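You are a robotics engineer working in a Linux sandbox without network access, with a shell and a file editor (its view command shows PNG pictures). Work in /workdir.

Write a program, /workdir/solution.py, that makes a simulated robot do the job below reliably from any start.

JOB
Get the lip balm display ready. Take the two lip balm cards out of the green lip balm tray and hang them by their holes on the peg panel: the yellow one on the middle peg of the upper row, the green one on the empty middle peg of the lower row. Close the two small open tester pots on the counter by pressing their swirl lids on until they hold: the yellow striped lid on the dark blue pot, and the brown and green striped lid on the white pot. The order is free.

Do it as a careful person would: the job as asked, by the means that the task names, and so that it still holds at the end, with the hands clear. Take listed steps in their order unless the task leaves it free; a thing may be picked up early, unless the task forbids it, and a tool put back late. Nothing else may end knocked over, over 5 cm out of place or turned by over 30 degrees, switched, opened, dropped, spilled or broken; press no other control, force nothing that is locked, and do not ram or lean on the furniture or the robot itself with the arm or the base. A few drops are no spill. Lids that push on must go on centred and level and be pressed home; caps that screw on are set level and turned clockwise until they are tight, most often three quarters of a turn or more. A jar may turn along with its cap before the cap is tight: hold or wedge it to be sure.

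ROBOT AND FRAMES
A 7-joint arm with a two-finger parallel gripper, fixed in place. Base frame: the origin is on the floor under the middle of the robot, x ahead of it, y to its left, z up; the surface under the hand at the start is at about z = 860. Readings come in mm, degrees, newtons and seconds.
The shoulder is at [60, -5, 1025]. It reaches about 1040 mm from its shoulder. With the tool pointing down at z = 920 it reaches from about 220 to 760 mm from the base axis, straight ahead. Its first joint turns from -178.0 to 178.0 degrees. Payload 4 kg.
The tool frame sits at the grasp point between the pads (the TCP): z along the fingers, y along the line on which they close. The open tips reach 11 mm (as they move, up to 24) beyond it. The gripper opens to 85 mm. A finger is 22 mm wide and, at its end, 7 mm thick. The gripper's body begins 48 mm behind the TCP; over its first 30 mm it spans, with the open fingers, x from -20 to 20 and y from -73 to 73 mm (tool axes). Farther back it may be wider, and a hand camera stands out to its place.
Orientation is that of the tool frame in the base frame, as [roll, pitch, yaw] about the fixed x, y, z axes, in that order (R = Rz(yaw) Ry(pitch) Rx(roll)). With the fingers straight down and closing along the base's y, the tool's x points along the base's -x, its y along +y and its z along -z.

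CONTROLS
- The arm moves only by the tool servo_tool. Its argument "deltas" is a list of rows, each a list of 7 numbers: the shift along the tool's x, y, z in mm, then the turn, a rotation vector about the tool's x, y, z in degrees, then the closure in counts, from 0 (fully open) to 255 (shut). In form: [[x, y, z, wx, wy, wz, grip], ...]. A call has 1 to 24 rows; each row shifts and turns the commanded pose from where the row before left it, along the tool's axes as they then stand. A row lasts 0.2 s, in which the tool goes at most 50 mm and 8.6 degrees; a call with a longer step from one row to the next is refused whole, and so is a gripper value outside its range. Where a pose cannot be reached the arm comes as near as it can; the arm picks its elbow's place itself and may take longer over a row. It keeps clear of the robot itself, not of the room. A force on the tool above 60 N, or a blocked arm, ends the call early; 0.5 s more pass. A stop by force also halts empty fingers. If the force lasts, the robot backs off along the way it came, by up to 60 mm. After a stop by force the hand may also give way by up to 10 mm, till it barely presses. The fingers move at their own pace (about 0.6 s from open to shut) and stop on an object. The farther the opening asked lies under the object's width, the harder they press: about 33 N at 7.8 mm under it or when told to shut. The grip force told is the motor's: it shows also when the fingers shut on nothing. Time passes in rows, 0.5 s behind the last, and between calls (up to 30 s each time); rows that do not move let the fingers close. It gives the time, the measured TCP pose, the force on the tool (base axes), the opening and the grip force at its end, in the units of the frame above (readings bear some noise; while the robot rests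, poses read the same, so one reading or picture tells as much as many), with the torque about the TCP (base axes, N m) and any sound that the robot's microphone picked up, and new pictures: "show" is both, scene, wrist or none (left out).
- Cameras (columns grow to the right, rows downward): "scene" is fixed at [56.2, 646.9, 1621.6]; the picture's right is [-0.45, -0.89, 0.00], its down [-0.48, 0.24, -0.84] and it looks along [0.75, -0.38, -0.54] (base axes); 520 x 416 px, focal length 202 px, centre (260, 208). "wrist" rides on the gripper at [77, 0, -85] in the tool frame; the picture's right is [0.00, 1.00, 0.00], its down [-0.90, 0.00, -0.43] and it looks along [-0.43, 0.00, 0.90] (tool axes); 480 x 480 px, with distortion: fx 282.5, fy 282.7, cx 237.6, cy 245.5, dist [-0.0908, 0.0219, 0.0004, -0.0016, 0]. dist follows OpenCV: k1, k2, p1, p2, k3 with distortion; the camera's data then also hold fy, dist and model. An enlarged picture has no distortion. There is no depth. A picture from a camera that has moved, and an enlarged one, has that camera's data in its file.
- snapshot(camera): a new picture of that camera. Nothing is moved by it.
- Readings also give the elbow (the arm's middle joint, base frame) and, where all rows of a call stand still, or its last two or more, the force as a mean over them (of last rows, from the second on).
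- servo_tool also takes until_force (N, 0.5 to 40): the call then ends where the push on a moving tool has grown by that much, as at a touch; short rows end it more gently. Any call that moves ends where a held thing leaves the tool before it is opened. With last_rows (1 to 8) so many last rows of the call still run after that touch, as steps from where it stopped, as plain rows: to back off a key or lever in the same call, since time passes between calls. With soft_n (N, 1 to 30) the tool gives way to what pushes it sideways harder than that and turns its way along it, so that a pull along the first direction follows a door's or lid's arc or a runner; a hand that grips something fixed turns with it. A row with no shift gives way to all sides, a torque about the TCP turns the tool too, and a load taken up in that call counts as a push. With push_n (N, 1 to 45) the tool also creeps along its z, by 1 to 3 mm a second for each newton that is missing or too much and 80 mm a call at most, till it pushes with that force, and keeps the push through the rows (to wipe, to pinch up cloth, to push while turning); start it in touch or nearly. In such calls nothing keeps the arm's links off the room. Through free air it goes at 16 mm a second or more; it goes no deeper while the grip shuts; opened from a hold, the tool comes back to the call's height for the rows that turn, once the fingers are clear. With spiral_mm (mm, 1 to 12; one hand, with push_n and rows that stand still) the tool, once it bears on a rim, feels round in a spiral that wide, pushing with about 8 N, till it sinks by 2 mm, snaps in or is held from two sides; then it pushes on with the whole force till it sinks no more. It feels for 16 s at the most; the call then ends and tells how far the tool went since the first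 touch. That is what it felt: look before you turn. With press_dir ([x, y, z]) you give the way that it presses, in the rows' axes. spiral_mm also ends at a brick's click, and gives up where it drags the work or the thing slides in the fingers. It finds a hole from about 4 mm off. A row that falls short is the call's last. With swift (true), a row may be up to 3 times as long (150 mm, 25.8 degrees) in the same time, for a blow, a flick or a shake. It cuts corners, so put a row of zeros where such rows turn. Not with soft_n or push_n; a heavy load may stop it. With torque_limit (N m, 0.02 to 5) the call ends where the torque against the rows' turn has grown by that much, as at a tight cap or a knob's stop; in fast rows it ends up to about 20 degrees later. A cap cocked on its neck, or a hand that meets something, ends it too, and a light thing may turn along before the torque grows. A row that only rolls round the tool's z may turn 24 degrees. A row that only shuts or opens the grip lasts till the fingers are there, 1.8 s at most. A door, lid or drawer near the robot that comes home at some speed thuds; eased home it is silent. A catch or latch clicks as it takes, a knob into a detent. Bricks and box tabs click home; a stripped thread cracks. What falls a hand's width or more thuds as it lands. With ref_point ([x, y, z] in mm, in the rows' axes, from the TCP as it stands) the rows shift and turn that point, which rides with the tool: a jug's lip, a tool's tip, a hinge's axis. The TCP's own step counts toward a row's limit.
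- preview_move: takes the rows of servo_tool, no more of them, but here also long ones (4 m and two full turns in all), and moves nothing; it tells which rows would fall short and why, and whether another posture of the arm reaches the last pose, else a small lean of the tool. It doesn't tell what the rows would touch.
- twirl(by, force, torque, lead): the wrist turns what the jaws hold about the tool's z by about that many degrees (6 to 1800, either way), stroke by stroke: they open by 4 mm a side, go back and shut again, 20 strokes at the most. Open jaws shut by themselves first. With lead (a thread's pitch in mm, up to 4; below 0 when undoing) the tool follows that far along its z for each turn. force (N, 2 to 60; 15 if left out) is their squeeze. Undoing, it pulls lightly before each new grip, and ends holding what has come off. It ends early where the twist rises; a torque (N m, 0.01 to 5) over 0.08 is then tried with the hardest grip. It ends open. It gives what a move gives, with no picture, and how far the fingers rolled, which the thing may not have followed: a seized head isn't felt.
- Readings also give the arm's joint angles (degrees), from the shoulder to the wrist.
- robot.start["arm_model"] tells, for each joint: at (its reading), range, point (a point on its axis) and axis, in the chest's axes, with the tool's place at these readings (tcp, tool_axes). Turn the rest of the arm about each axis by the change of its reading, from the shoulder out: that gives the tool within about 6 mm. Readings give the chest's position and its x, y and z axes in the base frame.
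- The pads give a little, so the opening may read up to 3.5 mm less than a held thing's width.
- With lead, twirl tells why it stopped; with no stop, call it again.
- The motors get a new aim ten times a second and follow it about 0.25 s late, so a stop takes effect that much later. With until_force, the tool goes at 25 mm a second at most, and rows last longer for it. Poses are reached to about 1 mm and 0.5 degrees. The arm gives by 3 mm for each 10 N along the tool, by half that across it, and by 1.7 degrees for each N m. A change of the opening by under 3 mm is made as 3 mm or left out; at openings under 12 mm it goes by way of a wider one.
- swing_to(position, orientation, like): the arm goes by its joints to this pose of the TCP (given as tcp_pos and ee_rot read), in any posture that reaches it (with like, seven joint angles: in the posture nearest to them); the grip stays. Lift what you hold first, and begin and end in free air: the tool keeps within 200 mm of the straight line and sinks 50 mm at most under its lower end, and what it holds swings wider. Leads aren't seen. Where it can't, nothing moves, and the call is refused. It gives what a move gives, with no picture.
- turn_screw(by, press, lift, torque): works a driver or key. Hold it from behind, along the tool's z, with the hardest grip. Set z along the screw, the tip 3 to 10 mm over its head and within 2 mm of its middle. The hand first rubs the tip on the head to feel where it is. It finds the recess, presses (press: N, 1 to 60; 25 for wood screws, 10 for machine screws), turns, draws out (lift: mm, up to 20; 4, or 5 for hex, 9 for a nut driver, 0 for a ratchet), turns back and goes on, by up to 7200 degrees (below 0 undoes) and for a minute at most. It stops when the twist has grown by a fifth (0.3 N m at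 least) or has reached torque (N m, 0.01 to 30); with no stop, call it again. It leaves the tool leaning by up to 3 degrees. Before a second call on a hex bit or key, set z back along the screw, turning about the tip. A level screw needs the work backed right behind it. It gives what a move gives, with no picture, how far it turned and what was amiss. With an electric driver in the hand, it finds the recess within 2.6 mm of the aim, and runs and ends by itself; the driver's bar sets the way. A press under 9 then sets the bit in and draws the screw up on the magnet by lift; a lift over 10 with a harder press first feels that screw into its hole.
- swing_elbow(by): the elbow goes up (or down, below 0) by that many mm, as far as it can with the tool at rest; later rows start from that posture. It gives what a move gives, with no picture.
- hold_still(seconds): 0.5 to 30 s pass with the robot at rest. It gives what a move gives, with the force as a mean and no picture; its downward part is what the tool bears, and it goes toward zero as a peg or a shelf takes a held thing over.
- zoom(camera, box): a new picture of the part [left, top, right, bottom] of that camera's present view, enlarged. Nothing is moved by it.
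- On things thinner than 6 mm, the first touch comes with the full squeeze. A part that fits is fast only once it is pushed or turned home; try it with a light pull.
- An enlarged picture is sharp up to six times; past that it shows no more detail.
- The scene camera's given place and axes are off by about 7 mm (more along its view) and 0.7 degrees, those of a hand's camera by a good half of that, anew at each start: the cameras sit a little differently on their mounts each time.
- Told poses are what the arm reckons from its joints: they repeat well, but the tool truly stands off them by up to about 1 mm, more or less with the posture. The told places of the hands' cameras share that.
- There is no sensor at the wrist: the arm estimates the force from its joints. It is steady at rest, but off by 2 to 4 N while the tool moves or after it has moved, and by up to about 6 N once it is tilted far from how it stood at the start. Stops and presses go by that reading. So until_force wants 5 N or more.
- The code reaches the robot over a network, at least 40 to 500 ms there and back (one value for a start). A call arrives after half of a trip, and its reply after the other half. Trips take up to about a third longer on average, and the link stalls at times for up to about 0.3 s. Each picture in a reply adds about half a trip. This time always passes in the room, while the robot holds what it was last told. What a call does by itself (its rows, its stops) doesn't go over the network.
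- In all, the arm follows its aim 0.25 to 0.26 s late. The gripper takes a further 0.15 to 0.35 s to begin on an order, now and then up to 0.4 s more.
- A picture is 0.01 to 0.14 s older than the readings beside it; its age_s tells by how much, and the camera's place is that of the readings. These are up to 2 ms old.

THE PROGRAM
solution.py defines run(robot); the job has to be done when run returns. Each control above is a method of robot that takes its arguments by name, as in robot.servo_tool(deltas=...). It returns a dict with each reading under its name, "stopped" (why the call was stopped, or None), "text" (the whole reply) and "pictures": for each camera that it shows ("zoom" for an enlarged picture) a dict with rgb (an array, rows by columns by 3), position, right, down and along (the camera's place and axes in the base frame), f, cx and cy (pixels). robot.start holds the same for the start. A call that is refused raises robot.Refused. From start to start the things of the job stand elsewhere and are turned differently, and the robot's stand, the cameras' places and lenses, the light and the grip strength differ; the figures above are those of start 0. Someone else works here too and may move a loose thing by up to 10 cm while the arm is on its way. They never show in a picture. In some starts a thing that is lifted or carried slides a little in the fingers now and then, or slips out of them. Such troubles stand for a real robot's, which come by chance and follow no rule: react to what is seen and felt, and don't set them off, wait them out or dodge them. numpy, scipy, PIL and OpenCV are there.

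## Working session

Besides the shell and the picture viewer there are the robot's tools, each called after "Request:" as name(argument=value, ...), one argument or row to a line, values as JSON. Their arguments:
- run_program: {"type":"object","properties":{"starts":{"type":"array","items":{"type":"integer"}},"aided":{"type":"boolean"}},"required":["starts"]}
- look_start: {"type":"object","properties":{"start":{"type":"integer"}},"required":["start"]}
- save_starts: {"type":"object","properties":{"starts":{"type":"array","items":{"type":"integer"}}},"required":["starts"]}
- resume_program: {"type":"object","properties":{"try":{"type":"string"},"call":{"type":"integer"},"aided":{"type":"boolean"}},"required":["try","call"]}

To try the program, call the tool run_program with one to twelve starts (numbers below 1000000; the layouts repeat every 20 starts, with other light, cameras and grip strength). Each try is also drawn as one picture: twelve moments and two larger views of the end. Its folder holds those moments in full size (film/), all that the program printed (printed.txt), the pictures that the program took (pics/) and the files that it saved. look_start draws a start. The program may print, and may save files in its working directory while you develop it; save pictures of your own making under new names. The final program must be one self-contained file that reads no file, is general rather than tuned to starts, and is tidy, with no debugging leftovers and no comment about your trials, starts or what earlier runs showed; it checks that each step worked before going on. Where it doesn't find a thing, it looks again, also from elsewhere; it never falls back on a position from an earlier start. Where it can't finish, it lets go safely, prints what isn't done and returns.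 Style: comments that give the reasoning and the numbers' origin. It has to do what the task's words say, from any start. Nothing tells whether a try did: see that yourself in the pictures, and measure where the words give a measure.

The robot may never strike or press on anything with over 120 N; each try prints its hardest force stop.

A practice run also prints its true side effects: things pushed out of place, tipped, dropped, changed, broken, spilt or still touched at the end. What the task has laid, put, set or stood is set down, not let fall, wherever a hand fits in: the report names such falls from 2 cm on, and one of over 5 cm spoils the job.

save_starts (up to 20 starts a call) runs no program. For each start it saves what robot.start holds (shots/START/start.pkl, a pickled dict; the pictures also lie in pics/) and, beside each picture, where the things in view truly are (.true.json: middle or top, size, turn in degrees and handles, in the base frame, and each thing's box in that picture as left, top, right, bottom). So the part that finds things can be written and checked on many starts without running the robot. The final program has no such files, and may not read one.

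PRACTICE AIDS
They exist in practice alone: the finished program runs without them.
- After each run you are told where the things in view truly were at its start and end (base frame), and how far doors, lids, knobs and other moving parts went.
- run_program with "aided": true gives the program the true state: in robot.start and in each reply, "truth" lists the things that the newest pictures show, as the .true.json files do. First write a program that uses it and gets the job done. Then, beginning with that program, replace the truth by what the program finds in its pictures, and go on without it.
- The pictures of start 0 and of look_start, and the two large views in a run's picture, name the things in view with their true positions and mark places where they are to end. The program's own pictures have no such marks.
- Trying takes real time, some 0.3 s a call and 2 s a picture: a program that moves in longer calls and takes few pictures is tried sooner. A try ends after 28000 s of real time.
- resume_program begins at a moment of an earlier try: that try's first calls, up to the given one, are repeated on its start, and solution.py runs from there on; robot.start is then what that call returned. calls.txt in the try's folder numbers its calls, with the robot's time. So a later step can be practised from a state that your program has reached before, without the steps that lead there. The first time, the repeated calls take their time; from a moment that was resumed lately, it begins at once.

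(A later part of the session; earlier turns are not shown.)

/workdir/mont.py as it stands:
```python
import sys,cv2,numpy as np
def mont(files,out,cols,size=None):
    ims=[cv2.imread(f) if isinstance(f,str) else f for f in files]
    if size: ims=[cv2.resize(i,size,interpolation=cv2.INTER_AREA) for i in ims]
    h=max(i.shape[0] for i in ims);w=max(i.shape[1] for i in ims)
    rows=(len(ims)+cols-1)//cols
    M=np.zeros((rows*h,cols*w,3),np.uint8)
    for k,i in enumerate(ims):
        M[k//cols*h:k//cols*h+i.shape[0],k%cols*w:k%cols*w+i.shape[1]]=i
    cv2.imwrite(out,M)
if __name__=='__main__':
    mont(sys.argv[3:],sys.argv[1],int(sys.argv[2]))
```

```bash
cd /workdir && wc -l src/*.py dev_tail.py && cat src/a_head.py src/b_view.py
```

```text
   77 src/a_head.py
  283 src/b_view.py
   78 src/c_round.py
   83 src/d_card.py
  149 src/e_arm.py
  423 src/g_job.py
   35 dev_tail.py
 1128 total
import warnings
from collections import namedtuple

import cv2
import numpy as np
from scipy import ndimage
from scipy.spatial import KDTree
from scipy.spatial.transform import Rotation

COUNTER = 860.0
UP = np.array([0.0, 0.0, 1.0])


# ---------------------------------------------------------------- geometry

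def turn(axis, degrees):
    return Rotation.from_euler(axis, degrees, degrees=True).as_matrix()


def heading(vector):
    return float(np.degrees(np.arctan2(vector[1], vector[0])))


def length(vector):
    return float(np.linalg.norm(vector))


def angle_between(first, second):
    return float(np.degrees(np.arctan2(length(np.cross(first, second)), first @ second)))


def wrap(degrees):
    return (degrees + 180.0) % 360.0 - 180.0


class Pose(namedtuple("Pose", "p R")):
    """A frame: its origin p and its axes, the columns of R."""

    def at(self, points):
        """Points given in this frame, in the frame around it."""
        return np.asarray(points, float) @ self.R.T + self.p

    def __mul__(self, inner):
        return Pose(self.at(inner.p), self.R @ inner.R)

    def inverse(self):
        return Pose(-self.R.T @ self.p, self.R.T)

    def shifted(self, offset):
        return Pose(self.p + offset, self.R)

    def changed(self, step):
        """Shifted by step[:3] and turned by step[3:], both in its own axes."""
        spin = Rotation.from_rotvec(step[3:], degrees=True).as_matrix()
        return Pose(self.at(step[:3]), self.R @ spin)

    def step_to(self, other):
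        spin = Rotation.from_matrix(self.R.T @ other.R).as_rotvec(degrees=True)
        return np.r_[self.R.T @ (other.p - self.p), spin]


def upright(point, yaw=0.0):
    return Pose(np.array(point, float), turn("z", yaw))


ORIGIN = upright([0, 0, 0])


def hand_axes(yaw, pitch=0.0):
    """Fingers down with the camera towards yaw, then raised that way by pitch."""
    return turn("z", yaw) @ turn("y", -pitch) @ np.diag([1.0, -1.0, -1.0])


def tool_pose(reply):
    axes = Rotation.from_euler("xyz", reply["ee_rot"], degrees=True).as_matrix()
    return Pose(np.array(reply["tcp_pos"], float), axes)


# ---------------------------------------------------------------- pictures

class View:
    """A wrist picture with its camera. Colours are relative to the counter's."""

    def __init__(self, picture, mount=ORIGIN, mount_error=ORIGIN, white=200.0, opening=np.inf):
        self.opening = opening
        self.rgb = (picture["rgb"] / white).astype(np.float32)
        axes = np.column_stack([picture["right"], picture["down"], picture["along"]])
        told = Pose(np.array(picture["position"], float), axes)
        self.tool = told * mount.inverse()
        self.camera = told * mount_error
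        self.focal = np.array([picture["f"], picture.get("fy", picture["f"])])
        self.centre = np.array([picture["cx"], picture["cy"]])
        self.dist = np.array(picture.get("dist", np.zeros(5)), float)

    def local(self, points):
        return (np.asarray(points, float) - self.camera.p) @ self.camera.R

    def pixels(self, points):
        local = self.local(points)
        depth = np.maximum(local[..., 2], 1.0)
        # Far outside the picture the lens polynomial means nothing.
        x, y = np.clip(local[..., 0] / depth, -2, 2), np.clip(local[..., 1] / depth, -2, 2)
        k1, k2, p1, p2, k3 = self.dist
        r2 = x * x + y * y
        gain = 1 + r2 * (k1 + r2 * (k2 + r2 * k3))
        bent = np.stack([x * gain + 2 * p1 * x * y + p2 * (r2 + 2 * x * x),
                         y * gain + 2 * p2 * x * y + p1 * (r2 + 2 * y * y)], -1)
        return bent * self.focal + self.centre

    def rays(self, pixels):
        matrix = np.array([[self.focal[0], 0, self.centre[0]],
                           [0, self.focal[1], self.centre[1]], [0, 0, 1]])
        flat = cv2.undistortPoints(np.array(pixels, float).reshape(-1, 1, 2), matrix, self.dist)
        return np.c_[flat[:, 0], np.ones(len(flat))] @ self.camera.R.T

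    def shows(self, points):
        """Which points lie in the picture and are not hidden by the gripper."""
        x, y, z = np.moveaxis(self.local(points), -1, 0)
        pixels = self.pixels(points)
        inside = np.all((pixels > 2) & (pixels < np.array(self.rgb.shape[1::-1]) - 3), -1) & (z > 1)
        # The finger tips, 115 to 130 mm from the lens, rise the higher in the picture
        # the more they are shut; the palm fills its bottom.
        above = y < np.interp(self.opening, [30, 60, 85], [0.08, 0.11, 0.17]) * z
        between = (np.abs(x) < self.opening / 2 / 130 * z) & (y < 0.55 * z)
        return inside & (above | between)

    def colours(self, points):
        return sample(self.rgb, self.pixels(points))


def sample(image, pixels):
    """An image's values at any array of pixel places."""
    count = pixels.size // 2
    rows = np.resize(pixels.astype(np.float32), (count // 1024 + 1, 1024, 2))
    values = cv2.remap(image, rows, None, cv2.INTER_LINEAR, borderMode=cv2.BORDER_REPLICATE)
    return values.reshape(-1, *image.shape[2:])[:count].reshape(pixels.shape[:-1] + image.shape[2:])


# An outline is an array of points on a thing's edges, each with a second point
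# 1 mm farther along the edge.

def line(start, end, spacing=4.0):
    start, end = np.array(start, float), np.array(end, float)
    size = length(end - start)
    points = np.linspace(start, end, max(2, int(size / spacing) + 1))
    return np.stack([points, points + (end - start) / size], 1)


def arc(centre, radius, first=0, last=360, spacing=10):
    angles = np.radians(np.arange(first + spacing / 2, last, spacing))
    out = np.c_[np.cos(angles), np.sin(angles), 0 * angles]
    points = centre + radius * out
    return np.stack([points, points + np.cross(UP, out)], 1)


def mirrored(*parts):
    """The outlines together with their mirror images in the plane y = 0."""
    half = np.concatenate(parts)
    return np.concatenate([half, half * [1, -1, 1]])


def across(view, edges):
    """Where edges lie in a picture, their normals there, and pixels per mm."""
    pixels = view.pixels(edges)
    along = pixels[:, 1] - pixels[:, 0]
    along /= np.linalg.norm(along, axis=1, keepdims=True) + 1e-9
    scale = view.focal[0] / np.maximum(view.local(edges[:, 0])[:, 2], 1.0)
    return pixels[:, 0], along[:, ::-1] * [1, -1], scale


def contrast(view, pixels, normals, scale, gap=0.12):
    """The colour step between gap mm on either side of edges, over about 1 mm along them."""
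    along = normals[..., ::-1] * [1, -1] * np.maximum(0.4 * scale, 1.0)[..., None]
    gap = normals * np.maximum(gap * scale, 1.0)[..., None]
    step = sum(sample(view.rgb, pixels + k * along + gap) - sample(view.rgb, pixels + k * along - gap)
               for k in (-1, 0, 1))
    return np.linalg.norm(step, axis=-1) / 3


def edge_scores(views, outline, pose, offsets, clear, gap):
    """How much contrast an outline lies on at each of these offsets."""
    edges = pose.at(outline)
    score = np.zeros(len(offsets))
    for view in views:
        shown = edges[view.shows(edges[:, 0])]
        if len(shown):
            _, normals, scale = across(view, shown)
            steps = contrast(view, view.pixels(shown[:, 0] + offsets[:, None]), normals, scale, gap)
            score += np.tanh(steps / clear).sum(1)
    return score


def slide_outline(views, outline, pose, offsets, clear=0.1, gap=0.12):
    """The pose shifted by that offset at which the outline lies on most contrast."""
    return pose.shifted(offsets[np.argmax(edge_scores(views, outline, pose, offsets, clear, gap))])


def grid(*axes):
    """All combinations of the given x, y and z values."""
    return np.stack(np.meshgrid(*axes, indexing="ij"), -1).reshape(-1, len(axes)).astype(float)


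def span(reach, spacing):
    count = int(round(reach / spacing))
    return np.arange(-count, count + 1) * spacing


def fit_outline(views, outline, pose, spread, reaches, clear=0.1):
    """Move an outline onto the edges nearby, searching less far each time.

    spread tells how far the pose may be off in each of its six freedoms (0 holds
    one fixed), clear the contrast of a good edge. Returns the pose and the share
    of the outline in view that ends on an edge.
    """
    spread = np.array(spread, float)
    free, step, support = spread > 0, np.zeros(6), 0.0
    for reach in reaches:
        found = []
        for view in views:
            edges = pose.changed(step).at(outline)
            shown = view.shows(edges[:, 0])
            if shown.sum() < 4:
                continue
            pixels, normals, scale = across(view, edges[shown])
            reach_px = np.maximum(reach * scale, 2.0)
            shifts = np.linspace(-1, 1, 41)[:, None] * reach_px
            steps = contrast(view, pixels + shifts[..., None] * normals, normals, scale)
            best = np.argmax(steps * (1 - 0.5 * (shifts / reach_px) ** 2), 0)
            peak = steps[best, np.arange(len(best))]
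            # The middle of the peak's upper part is steadier than its top.
            near = np.abs(np.arange(41)[:, None] - best) <= 10
            mass = np.maximum(steps - 0.6 * peak, 0) * near + 1e-9
            shift = (mass * shifts).sum(0) / mass.sum(0)
            found.append((view, outline[shown, 0], pixels + shift[:, None] * normals,
                          normals / reach_px[:, None], np.minimum(peak / clear, 1.0)))
        if not found:
            return pose, 0.0
        weights = np.concatenate([item[-1] for item in found])

        def misses(step):
            moved = pose.changed(step)
            return np.concatenate([((view.pixels(moved.at(points)) - hits) * normals).sum(1)
                                   for view, points, hits, normals, _ in found])

        for _ in range(4):
            miss = misses(step)
            slopes = np.column_stack([(misses(step + 0.01 * unit) - miss) / 0.01 for unit in np.eye(6)[free]])
            trust = weights / (0.25 ** 2 + miss ** 2)
            normal = slopes.T @ (slopes * trust[:, None]) + np.diag(spread[free] ** -2)
            step[free] -= np.linalg.solve(normal, slopes.T @ (trust * miss) + step[free] / spread[free] ** 2)
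        support = float(np.mean((np.abs(misses(step)) < 0.35) & (weights > 0.5)))
    return pose.changed(step), support


# The open fingers as the wrist camera sees them: the end of each pad with its
# rounded corner, and its lower edge (tool axes).
FINGERS = mirrored(line([10.0, 43.5, 9.5], [10.0, 48.0, 9.5], 0.5),
                   line([7.0, 42.5, 11.0], [-5.0, 42.5, 11.0], 1.5),
                   line([-11.0, 42.5, 2.0], [-11.0, 42.5, -14.0], 2.0))


def find_mount_error(pictures, mount):
    """How the camera is shifted and rolled on its mount, seen from the open fingers.

    The fingers are the same in all pictures, so keeping each pixel's brightest
    value leaves them dark on a light ground.
    """
    view = View(dict(pictures[0], rgb=np.max([p["rgb"] for p in pictures], 0)), mount)
    fingers = mount.inverse().at(FINGERS)
    offsets = grid(span(9, 0.6), span(9, 0.6), span(15, 1.5)) @ view.camera.R.T
    pose = slide_outline([view], fingers, view.camera, offsets, 0.5)
    pose, support = fit_outline([view], fingers, pose, [3, 3, 3, 0, 0, 1], (1.5, 1.0, 0.8), 0.15)
    return pose.inverse() * view.camera if support > 0.5 else ORIGIN


def find_white(pictures):
    """The counter's colour: of all light things it is the least warm large one."""
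    rgb = np.concatenate([p["rgb"][:280].reshape(-1, 3) for p in pictures]).astype(float)
    light = rgb[rgb.sum(1) > 0.75 * np.percentile(rgb.sum(1), 90)]
    coolness = light[:, 2] / light[:, 0]
    return np.median(light[coolness >= np.percentile(coolness, 75)], 0)


# Glare adds grey, so colours are told apart by differences, not by ratios.

def yellowness(rgb):
    """Counts the brown tray and the beige floor as nothing."""
    red, green, blue = np.moveaxis(rgb, -1, 0)
    return green - blue - np.abs(red - green)


def greenness(rgb):
    return rgb[..., 1] - rgb[..., 0]


def brightness(rgb):
    return rgb.mean(-1)


def tint(rgb):
    return rgb.max(-1) - rgb.min(-1)


def plan(view, height, spacing, centre=None, reach=450):
    """A picture redrawn as a level map: its points, their colours, which are in view."""
    if centre is None:
        ray = view.rays([[view.centre[0], 0.7 * view.centre[1]]])[0]
        centre = view.camera.p + ray * (height - view.camera.p[2]) / min(ray[2], -0.3)
    steps = span(reach, spacing)
    points = grid(centre[0] + steps, centre[1] + steps, [height]).reshape(len(steps), len(steps), 3)
    return points, view.colours(points), view.shows(points)


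def peaks(score, least, apart):
    """Indices of a map's local peaks, best first."""
    top = (score == ndimage.maximum_filter(score, apart)) & (score > least)
    return sorted(map(tuple, np.argwhere(top)), key=lambda index: -score[index])



class Pattern:
    """Points of a thing where a colour measure is high, and others where it is low.

    The measure is cut off at full, so that a match scores 1 at best in any light.
    """

    def __init__(self, measure, full, high, low):
        self.measure = lambda rgb: np.clip(measure(rgb) / full, 0, 1) - 0.5
        self.points = np.concatenate([high, low])
        self.weights = np.r_[np.full(len(high), 1 / len(high)), np.full(len(low), -1 / len(low))]

    def search(self, view, height, spacing=3.0):
        """Level poses at one height that match, as (score, pose), best first."""
        points, rgb, shown = plan(view, height, spacing)
        values = (self.measure(rgb) * shown).astype(np.float32)
        half = int(np.abs(self.points).max() * 1.5 / spacing)
        yaws, scores = np.arange(0, 360, 10), []
        for yaw in yaws:
            cells = np.rint(upright(np.zeros(3), yaw).at(self.points) / spacing).astype(int) + half
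            kernel = np.zeros((2 * half + 1, 2 * half + 1), np.float32)
            np.add.at(kernel, (cells[:, 0], cells[:, 1]), self.weights)
            scores.append(cv2.filter2D(values, -1, kernel, borderType=cv2.BORDER_CONSTANT))
        score, best = np.max(scores, 0), np.argmax(scores, 0)
        return [(float(score[index]), upright(points[index], yaws[best[index]]))
                for index in peaks(score, 0.2, 15)]

    def match(self, views, pose, spread, rounds=12, count=400):
        """The best pose near a given one and its score, by ever narrower random trials."""
        chance = np.random.default_rng(0)
        maps = [cv2.GaussianBlur(self.measure(view.rgb).astype(np.float32), (0, 0), 1.0) for view in views]
        steps = chance.normal(size=(4 * count, 6)) * spread
        for _ in range(rounds):
            spins = Rotation.from_rotvec(steps[:, 3:], degrees=True).as_matrix()
            points = pose.at(self.points @ spins.transpose(0, 2, 1) + steps[:, None, :3])
            scores = np.mean([(sample(values, view.pixels(points)) * view.shows(points)) @ self.weights
                              for view, values in zip(views, maps)], 0)
            best = steps[np.argsort(-scores)[:count // 10]]
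            mixes = chance.integers(len(best), size=(3, count))
            steps = np.r_[best, best[mixes[0] // 2] + 0.6 * (best[mixes[1]] - best[mixes[2]])]
        return pose.changed(best[0]), float(scores.max())
```

```bash
cd /workdir && cat src/c_round.py src/d_card.py
```

```text
# ---------------------------------------------------------------- lids and pots

Round = namedtuple("Round", "name is_lid hue")
YELLOW_LID = Round("yellow lid", True, yellowness)
GREEN_LID = Round("brown and green lid", True, greenness)
BLUE_POT = Round("dark blue pot", False, None)
WHITE_POT = Round("white pot", False, None)


def spot_round_things(view):
    """For each lid and pot, the places in a wide picture that look like it, with scores."""
    spacing = 2.0
    points, rgb, shown = plan(view, COUNTER + 10, spacing)
    rgb = cv2.GaussianBlur(rgb, (0, 0), 0.6)

    def ring(radius):
        shifts = arc(np.zeros(3), radius / spacing, spacing=45)[:, 0, :2]
        return np.array([cv2.warpAffine(rgb, np.array([[1, 0, x], [0, 1, y]]), rgb.shape[:2])
                         for x, y in shifts])

    core, wall, shadow, around = (ring(radius) for radius in (6, 13, 19, 29))
    body = (core + wall + ring(9.5)) / 3
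    light = np.minimum(brightness(core), brightness(around))
    plain = tint(around) + np.maximum(0.5 - brightness(around), 0)
    scores = {
        YELLOW_LID: yellowness(body) - np.abs(yellowness(around)) - plain,
        GREEN_LID: greenness(body) - np.abs(greenness(around)) - plain
        + 0.2 * (brightness(around) - brightness(body)),
        BLUE_POT: light - np.minimum(brightness(wall), brightness(ring(15.5))) - 0.5 * (tint(core) + plain),
        WHITE_POT: np.minimum(light, brightness(wall) + 0.05) - brightness(shadow) - 0.2 * (tint(body) + plain),
    }
    spots = {}
    for kind, by_direction in scores.items():
        # Two of the eight directions may be spoilt by a neighbour or by the counter's edge.
        score = np.where(shown, np.sort(by_direction, 0)[2:5].mean(0), -1)
        spots[kind] = [(float(score[index]), points[index] - 10 * UP) for index in peaks(score, 0.0, 15)[:4]]
    return spots


# Their frames stand on the counter, x towards the camera, which sees the near half of
# each ring. A lid is widest 2.3 mm over its rim. A pot's rings are its foot, its
# shoulder, its neck and the balm in it.
LID_EDGES = arc([0, 0, 2.3], 16.1, -100, 100, 5)
POT_WALL = np.concatenate([arc([0, 0, 0.3], 15.9, -80, 80, 5), arc([0, 0, 8.0], 15.9, -100, 100, 5)])
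POT_EDGES = np.concatenate([POT_WALL, arc([0, 0, 12.1], 12.5), arc([0, 0, 12.3], 11.0)])


def fit_round(view, edges, place, reach):
    """Where a lid or pot stands within reach of a place, and its share of matched edges."""
    pose = upright(place, heading(view.camera.p - place))
    for far, spacing in ((reach, 0.8), (1.2, 0.3)):
        offsets = grid(span(far, spacing), span(far, spacing), [0])
        pose = slide_outline([view], edges, pose, offsets, 0.15, 0.6 * spacing)
    pose, support = fit_outline([view], edges, pose, [2, 2, 0, 0, 0, 0], (1.0, 0.6), 0.04)
    return pose.p, support


def identify_round(view, place):
    """Which lid or pot stands there, by the colours of its flank and of its middle."""
    pose = upright(place, heading(view.camera.p - place))
    flank = view.colours(pose.at(arc([0, 0, 7], 14.5, -80, 80)[:, 0])).mean(0)
    middle = view.colours(pose.at(grid(span(5, 1), span(5, 1), [15]))).mean(0)
    if yellowness(flank) > 0.1:
        return YELLOW_LID
    if brightness(flank) > 0.7 * brightness(middle) > 0.45:
        return WHITE_POT
    return GREEN_LID if greenness(middle) > 0.04 else BLUE_POT if brightness(middle) > 0.65 else None


def map_obstacles(views):
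    """A lookup of all that is not bare counter and is larger than a lid or pot."""
    bare = False
    for view in views:
        points, rgb, shown = plan(view, COUNTER, 4.0, centre=[400, 0], reach=700)
        bare = bare | (shown & (tint(rgb) < 0.15) & (brightness(rgb) > 0.5))
    disc = cv2.getStructuringElement(cv2.MORPH_ELLIPSE, (11, 11))
    return KDTree(points[ndimage.binary_opening(~bare, disc)][:, :2])


# ---------------------------------------------------------------- cards and pegs

# A card's frame: origin in the middle of its printed face, x towards the slot, z out
# of the face. The card measures 125 by 90 mm, its slot 8.3 by 27.4 mm.
SLOT = np.array([48.6, 0.0, 0.0])
SLOT_EDGES = mirrored(line([52.75, 1, 0], [52.75, 9, 0], 2), line([44.45, 1, 0], [44.45, 9, 0], 2),
                      arc([48.6, 9.55, 0], 4.15, 0, 180, 30))
CARD_EDGES = np.concatenate([SLOT_EDGES, mirrored(line([-5, 45, 0], [58, 45, 0], 3),
                                                  line([62.5, 1.5, 0], [62.5, 41, 0], 3))])


def front_pattern(hue):
    """The card's colour along its rim, but not outside, in the slot or on the foot band."""
    inside = mirrored(line([-40, 41, 0], [58, 41, 0], 7), line([58, 3, 0], [58, 35, 0], 6),
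                      line([48, 19, 0], [48, 33, 0], 6), line([0, 33, 0], [24, 33, 0], 8))
    outside = mirrored(line([-40, 49, 0], [62, 49, 0], 7), line([66.5, 3, 0], [66.5, 42, 0], 6),
                       line([48.6, 1, 0], [48.6, 10, 0], 1.5), line([-55, 20, 0], [-55, 41, 0], 7))
    return Pattern(hue, 0.15, inside[:, 0], outside[:, 0])


Card = namedtuple("Card", "name front drop")
YELLOW_CARD = Card("yellow card", front_pattern(yellowness), 0.0)
GREEN_CARD = Card("green card", front_pattern(greenness), 180.0)

# The panel's frame: origin at the tip of the upper middle peg, x into the panel.
# The green header, 700 by 100 mm, stands 136 mm behind that tip and 75 mm over it.
TIP_HEIGHT = 1367.4
HEADER = Pattern(
    greenness, 0.15,
    mirrored(line([136, 10, 84], [136, 330, 84], 40), line([136, 10, 166], [136, 330, 166], 40),
             line([136, 338, 85], [136, 338, 165], 10))[:, 0],
    mirrored(line([136, 10, 62], [136, 330, 62], 40), line([136, 10, 190], [136, 330, 190], 40),
             line([136, 365, 85], [136, 365, 165], 10))[:, 0])
HEADER_EDGES = mirrored(line([136, 10, 75], [136, 340, 75], 20), line([136, 10, 175], [136, 340, 175], 20),
                        line([136, 350, 80], [136, 350, 170], 5))

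# A peg is a 4 mm rod whose last 13 mm are bent up by 35 degrees. The frame of its tip
# has z out of the end face and x upwards, just like a card that is ready to go on.
BEND = 35.0
TIP = Pose(np.zeros(3), turn("y", BEND - 90))
TIP_EDGES = np.concatenate([arc(np.zeros(3), 1.92, spacing=15),
                            line([1.9, 0, -3], [1.9, 0, -8], 2), line([-1.9, 0, -3], [-1.9, 0, -11], 2),
                            mirrored(line(*TIP.inverse().at([[15, 1.9, -7.4], [51, 1.9, -7.4]]), 4))])


def find_panel(view):
    """The panel's pose, from its header, and the share of the header that matches."""
    blobs, _ = ndimage.label(greenness(view.rgb) > 0.12)
    largest = 1 + np.argmax(np.bincount(blobs.ravel(), minlength=2)[1:])
    if np.sum(blobs == largest) < 1000:
        return None, 0.0
    ray = view.rays([ndimage.center_of_mass(blobs == largest)[::-1]])[0]
    middle = view.camera.p + ray * (TIP_HEIGHT + 125 - view.camera.p[2]) / min(ray[2], -0.1)
    pose = upright([*middle[:2], TIP_HEIGHT], heading(view.tool.R[:, 2])) * upright([-136, 0, 0])
    pose, score = HEADER.match([view], pose, [50, 100, 0, 0, 0, 20], rounds=30)
    return fit_outline([view], HEADER_EDGES, pose, [20, 20, 0, 0, 0, 3], (25, 12, 6, 3), 0.15)[0], score


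def find_tip(views, guess):
    """The place of a peg's tip, from enlarged pictures, and its share of matched edges.

    The guess is the panel's frame at the tip. The camera's aim is off by up to a degree,
    so each picture is fitted by itself and the lines of sight are then crossed.
    """
    def refine(rough):
        nearby = grid(span(1.5, 0.25), span(1.5, 0.25), [0]) @ rough.R.T
        weight, moment, supports = np.zeros((3, 3)), np.zeros(3), []
        for view in views:
            pose = slide_outline([view], TIP_EDGES, rough, nearby, 0.08, 0.25)
            pose, support = fit_outline([view], TIP_EDGES, pose, [1, 1, 0, 0, 0, 1], (0.7, 0.6), 0.04)
            sight = (pose.p - view.camera.p) / length(pose.p - view.camera.p)
            sideways = np.eye(3) - np.outer(sight, sight)
            weight, moment = weight + sideways, moment + sideways @ pose.p
            supports.append(support)
        return np.linalg.solve(weight, moment), float(np.mean(supports))

    steps = span(16, 1.5), span(22, 0.75), span(7, 1)
    offsets = (grid(*steps) @ guess.R.T).reshape(*map(len, steps), 3)
    scores = edge_scores(views, TIP_EDGES, guess * TIP, offsets.reshape(-1, 3), 0.08, 0.7)
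    return max((refine((guess * TIP).shifted(offsets[index]))
                for index in peaks(scores.reshape(offsets.shape[:3]), 0, 3)[:8]), key=lambda fit: fit[1])
```

```bash
cd /workdir && cat src/e_arm.py dev_tail.py t_common.py show.py
```

```text
# ---------------------------------------------------------------- the arm

class Dropped(Exception):
    """The held thing has left the fingers."""


class Failed(Exception):
    """A step did not work out; the text says which."""


# From the arm model: the shoulder's place and the lengths of upper arm, forearm and hand.
SHOULDER = np.array([60.0, 0.0, 1025.0])
UPPER_ARM, FOREARM, HAND = 420.8, 314.4, 309.5


def bearing(point):
    return heading(point - SHOULDER)


def joints_for(pose):
    """Joint angles with the elbow up, or None where the arm cannot take that pose."""
    wrist = pose.at([0, 0, -HAND]) - SHOULDER
    reach = length(wrist)
    # The elbow joint's stops, at 2 and 145 degrees, with a margin.
    if not 252 < reach < 728:
        return None
    lean = np.degrees(np.arctan2(length(wrist[:2]), wrist[2]))
    upper, fore = (np.degrees(np.arccos((a * a + reach * reach - b * b) / (2 * a * reach)))
                   for a, b in ((UPPER_ARM, FOREARM), (FOREARM, UPPER_ARM)))
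    hand = (turn("z", heading(wrist)) @ turn("y", lean + fore)).T @ pose.R @ turn("z", 180)
    roll, bend, spin = -heading(hand[:, 2]), angle_between(hand[:, 2], UP), heading(-hand[2])
    joints = np.array([heading(wrist), lean - upper, 0, upper + fore, roll, bend, spin])
    return joints if bend < 114 and abs(spin) < 172 else None


def around_base(angle, radius, height, pitch=0.0):
    """A pose of the hand that faces away from the shoulder."""
    return Pose(upright([*SHOULDER[:2], 0], angle).at([radius, 0, height]), hand_axes(angle, pitch))


def arc_between(start, goal):
    """Poses on a way round the base; the wrist turns through its middle, not its stop."""
    def polar(pose):
        angle = bearing(pose.p)
        spin = Rotation.from_matrix(hand_axes(angle).T @ pose.R).as_rotvec(degrees=True)
        return np.r_[angle, length((pose.p - SHOULDER)[:2]), pose.p[2], spin]

    first, last = polar(start), polar(goal)
    count = 1 + int(max(length(goal.p - start.p) / 80, length(last[3:] - first[3:]) / 45))
    return [around_base(*mix[:3]).changed(np.r_[0, 0, 0, mix[3:]])
            for mix in np.linspace(first, last, count + 1)[1:]]


class Arm:
    """Moves to poses in the base frame and takes pictures with the hand's camera."""

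    def __init__(self, robot):
        self.robot, self.reply = robot, robot.start
        # Rows add up on the commanded pose, not on the measured one, so it is kept here.
        self.aim = self.pose
        self.closure, self.holding = 0, False
        self.picture = robot.start["pictures"]["wrist"]
        self.mount = self.pose.inverse() * View(self.picture).camera
        self.mount_error, self.white = ORIGIN, 200.0

    @property
    def pose(self):
        return tool_pose(self.reply)

    @property
    def heard(self):
        return self.reply.get("heard") or ""

    def check_hold(self):
        if self.holding and (self.reply["gripper_force"] < 1.5 or self.reply["grip_width"] < 15
                             or "left the tool" in (self.reply["stopped"] or "")):
            self.holding = False
            raise Dropped

    def move(self, *goals, pace=45.0, touch=None):
        """Go straight from goal to goal, pace mm to a row. False if a touch ended it."""
        poses = [self.aim]
        for goal in goals:
            start, step = poses[-1], poses[-1].step_to(goal)
            count = 1 + int(max(length(step[:3]) / pace, length(step[3:]) / min(pace / 2, 8.0)))
            poses += [start.changed(step * k / count) for k in range(1, count + 1)]
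        while len(poses) > 1:
            part, poses = poses[:25], poses[24:]
            rows = [[*map(float, a.step_to(b)), self.closure] for a, b in zip(part, part[1:])]
            self.reply = self.robot.servo_tool(deltas=rows, **({"until_force": touch} if touch else {}))
            self.aim, stopped = part[-1], self.reply["stopped"]
            if stopped and touch and "left the tool" not in stopped:
                # The command stays on its line, as far along as the tool has come.
                way = (part[-1].p - part[-2].p) / length(part[-1].p - part[-2].p)
                self.aim = self.aim.shifted(way * ((self.pose.p - self.aim.p) @ way))
            elif stopped or length(self.pose.p - self.aim.p) > 30:
                self.aim = self.pose
                self.check_hold()
                raise Failed(f"the arm did not get through ({stopped or 'out of reach'})")
            self.check_hold()
            if stopped:
                return False
        return True

    def travel(self, goal, height=COUNTER + 130):
        """Go to a pose above all that stands on the counter; the returns bin is 85 mm high."""
        start, end = (pose.shifted(UP * max(0.0, height - pose.p[2])) for pose in (self.aim, goal))
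        self.move(start, *arc_between(start, end), goal)

    def swing(self, goal):
        """Go by the joints, which also puts the elbow back up. For high poses only."""
        with warnings.catch_warnings(action="ignore"):
            angles = Rotation.from_matrix(goal.R).as_euler("xyz", degrees=True)
        try:
            self.reply = self.robot.swing_to(position=goal.p.tolist(), orientation=angles.tolist(),
                                             like=joints_for(goal).tolist())
            self.aim = self.pose if self.reply["stopped"] else goal
        except self.robot.Refused:
            self.travel(goal)

    def grip(self, closure):
        self.closure = closure
        self.reply = self.robot.servo_tool(deltas=[[0, 0, 0, 0, 0, 0, closure]])
        self.check_hold()

    def let_go(self, closure):
        self.holding = False
        self.grip(closure)

    def view(self, picture):
        return View(picture, self.mount, self.mount_error, self.white, self.reply["grip_width"])

    def snapshot(self):
        return self.robot.snapshot(camera="wrist")["pictures"]["wrist"]

    def look(self):
        return self.view(self.snapshot())

    def zoom(self, point, size):
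        """An enlarged picture, about size mm wide, around a point."""
        whole = self.view(self.picture)
        whole.camera = self.pose * self.mount * self.mount_error
        # An 80 pixel box is enlarged six times; a smaller one shows no more.
        half = int(np.clip(size / 2 * whole.focal[0] / max(whole.local(point)[2], 50.0), 40, 200))
        u, v = np.clip(whole.pixels(point), half, np.array(whole.rgb.shape[1::-1]) - half).astype(int).tolist()
        reply = self.robot.zoom(camera="wrist", box=[u - half, v - half, u + half, v + half])
        return self.view(reply["pictures"]["zoom"])


# ======== development harness (not part of the final program)
import sys, pickle, traceback, time
np.set_printoptions(precision=1, suppress=True, linewidth=200)
class Spy:
    def __init__(s, robot):
        s.r = robot; s.start = robot.start; s.Refused = robot.Refused; s.n = 0; s.arm = robot.start; s.T = {}; s.see(robot.start); s.hook = None
    def see(s, r):
        for t in r.get('truth', []):
            c = t.get('centre', t.get('top'))
            if t['name'].endswith('lip balm') and c[2] > 1000: continue
            s.T[t['name']] = t
    def __getattr__(s, name):
        def call(**k):
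            if s.hook: k = s.hook(name, k) or k
            r = getattr(s.r, name)(**k); s.n += 1; s.see(r)
            who = [f.name for f in traceback.extract_stack()[:-1] if f.name not in ('move', 'look', 'zoom', 'snapshot', 'grip', 'let_go', 'travel', 'swing', '<listcomp>', '<genexpr>')][-1]
            if 'tcp_pos' in r:
                s.arm = r
                print(f"  {s.n} {who} {name[:5]} t{r['time_s']} p{r['tcp_pos']} r{r['ee_rot']} F{r['ft_force']} w{r['grip_width']} g{r['gripper_force']} q{np.round(r['joint angles']).astype(int).tolist()}", (r['stopped'] or '')[:70], 'HEARD ' + r['heard'] if r.get('heard') else '', 'SHORT' if 'short' in r['text'] else '')
            if r.get('pictures'):
                d = dict(r); d['arm'] = {k: s.arm[k] for k in ('tcp_pos', 'ee_rot', 'grip_width', 'joint angles')}
                pickle.dump(d, open('%03d_%s.pkl' % (s.n, who), 'wb')); print(f'  {s.n} {who} {name}')
            return r
        return call
_run = run
def run(robot):
    global SPY
    out = open('log.txt', 'w', buffering=1); sys.stdout = out; SPY = Spy(robot)
    if 'inject' in globals(): inject(SPY)
    try: _run(SPY)
    except Exception: traceback.print_exc(file=out)
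    finally: sys.stdout = sys.__stdout__; out.close()
    print(''.join([l for l in open('log.txt') if not l.startswith(' ')][-8:])[-600:], 'calls', SPY.n, 't', SPY.arm['time_s'])
import glob,pickle,os,re
for f in sorted(glob.glob('src/[a-f]_*.py')): exec(compile(open(f).read(),f,'exec'))
np.set_printoptions(precision=2,suppress=True,linewidth=200)
from mont import mont
def pick(run,pat):
    return [f for f in sorted(glob.glob(f'runs/{run}/*.pkl'),key=lambda f:int(re.match(r'\d*',os.path.basename(f))[0] or 0)) if re.search(pat,os.path.basename(f))]
def load(f):
    r=pickle.load(open(f,'rb')); return r,list(r['pictures'].values())[-1]
RUNS=[os.path.basename(r) for r in sorted(glob.glob('runs/020_*'))]+['015_start%d'%i for i in (1,2,8,18)]
def mount_of(run):
    ms=[]
    for f in pick(run,'cardgrip|lidgrip|cardpre|lidpre|cardhover|lidhover|fingers' if run<'021' else '.'):
        r,c=load(f); ms.append(tool_pose(r['arm']).inverse()*Pose(np.array(c['position']),np.column_stack([c['right'],c['down'],c['along']])))
    return Pose(np.median([m.p for m in ms],0),Rotation.from_matrix([m.R for m in ms]).mean().as_matrix())
def truth(r,name,low=True):
    return [t for t in r['truth'] if t['name']==name and (t.get('centre',t.get('top'))[2]<1000 or not low)]
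def draw(v,*pts,gain=200,size=None):
    im=np.clip(v.rgb*gain,0,255).astype(np.uint8)[:,:,::-1].copy(); k=1
    if size: k=size/im.shape[0]; im=cv2.resize(im,None,fx=k,fy=k,interpolation=cv2.INTER_CUBIC if k>1 else cv2.INTER_AREA)
    for P,col in zip(pts,((0,0,255),(255,0,0),(0,255,255),(255,0,255))):
        P=np.array(P); P=P[:,0] if P.ndim==3 else P
        for u,w in (v.pixels(P)+.5)*k-.5: cv2.circle(im,(int(round(u*4)),int(round(w*4))),5,col,-1,cv2.LINE_AA,2)
    return im
_c={}
def cal(run):
    if run not in _c:
        m=mount_of(run); pics=[load(f)[1] for f in pick(run,'survey|_run')[:3]]
        w=find_white(pics) if 'find_white' in globals() else 200.
        _c[run]=(m,find_mount_error(pics,m),w)
    return _c[run]
def V(run,f):
    r,c=load(f); return r,View(c,*cal(run),r['arm']['grip_width'])
import sys
exec(open('t_common.py').read())
# usage: show.py cols size run:regex[:slice] ...
ims=[]
for a in sys.argv[3:]:
    run,pat,*sl=a.split(':',2)
    fs=pick(run,pat)
    if sl: fs=eval('fs[%s]'%sl[0]); fs=[fs] if isinstance(fs,str) else fs
    for f in fs:
        im=load(f)[1]['rgb'][...,::-1].copy(); cv2.putText(im,run[9:]+' '+os.path.basename(f)[:-4],(4,470),0,.7,(0,0,255),2); ims.append(im)
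mont(ims,'v/a.png',int(sys.argv[1]),(int(sys.argv[2]),)*2)
```

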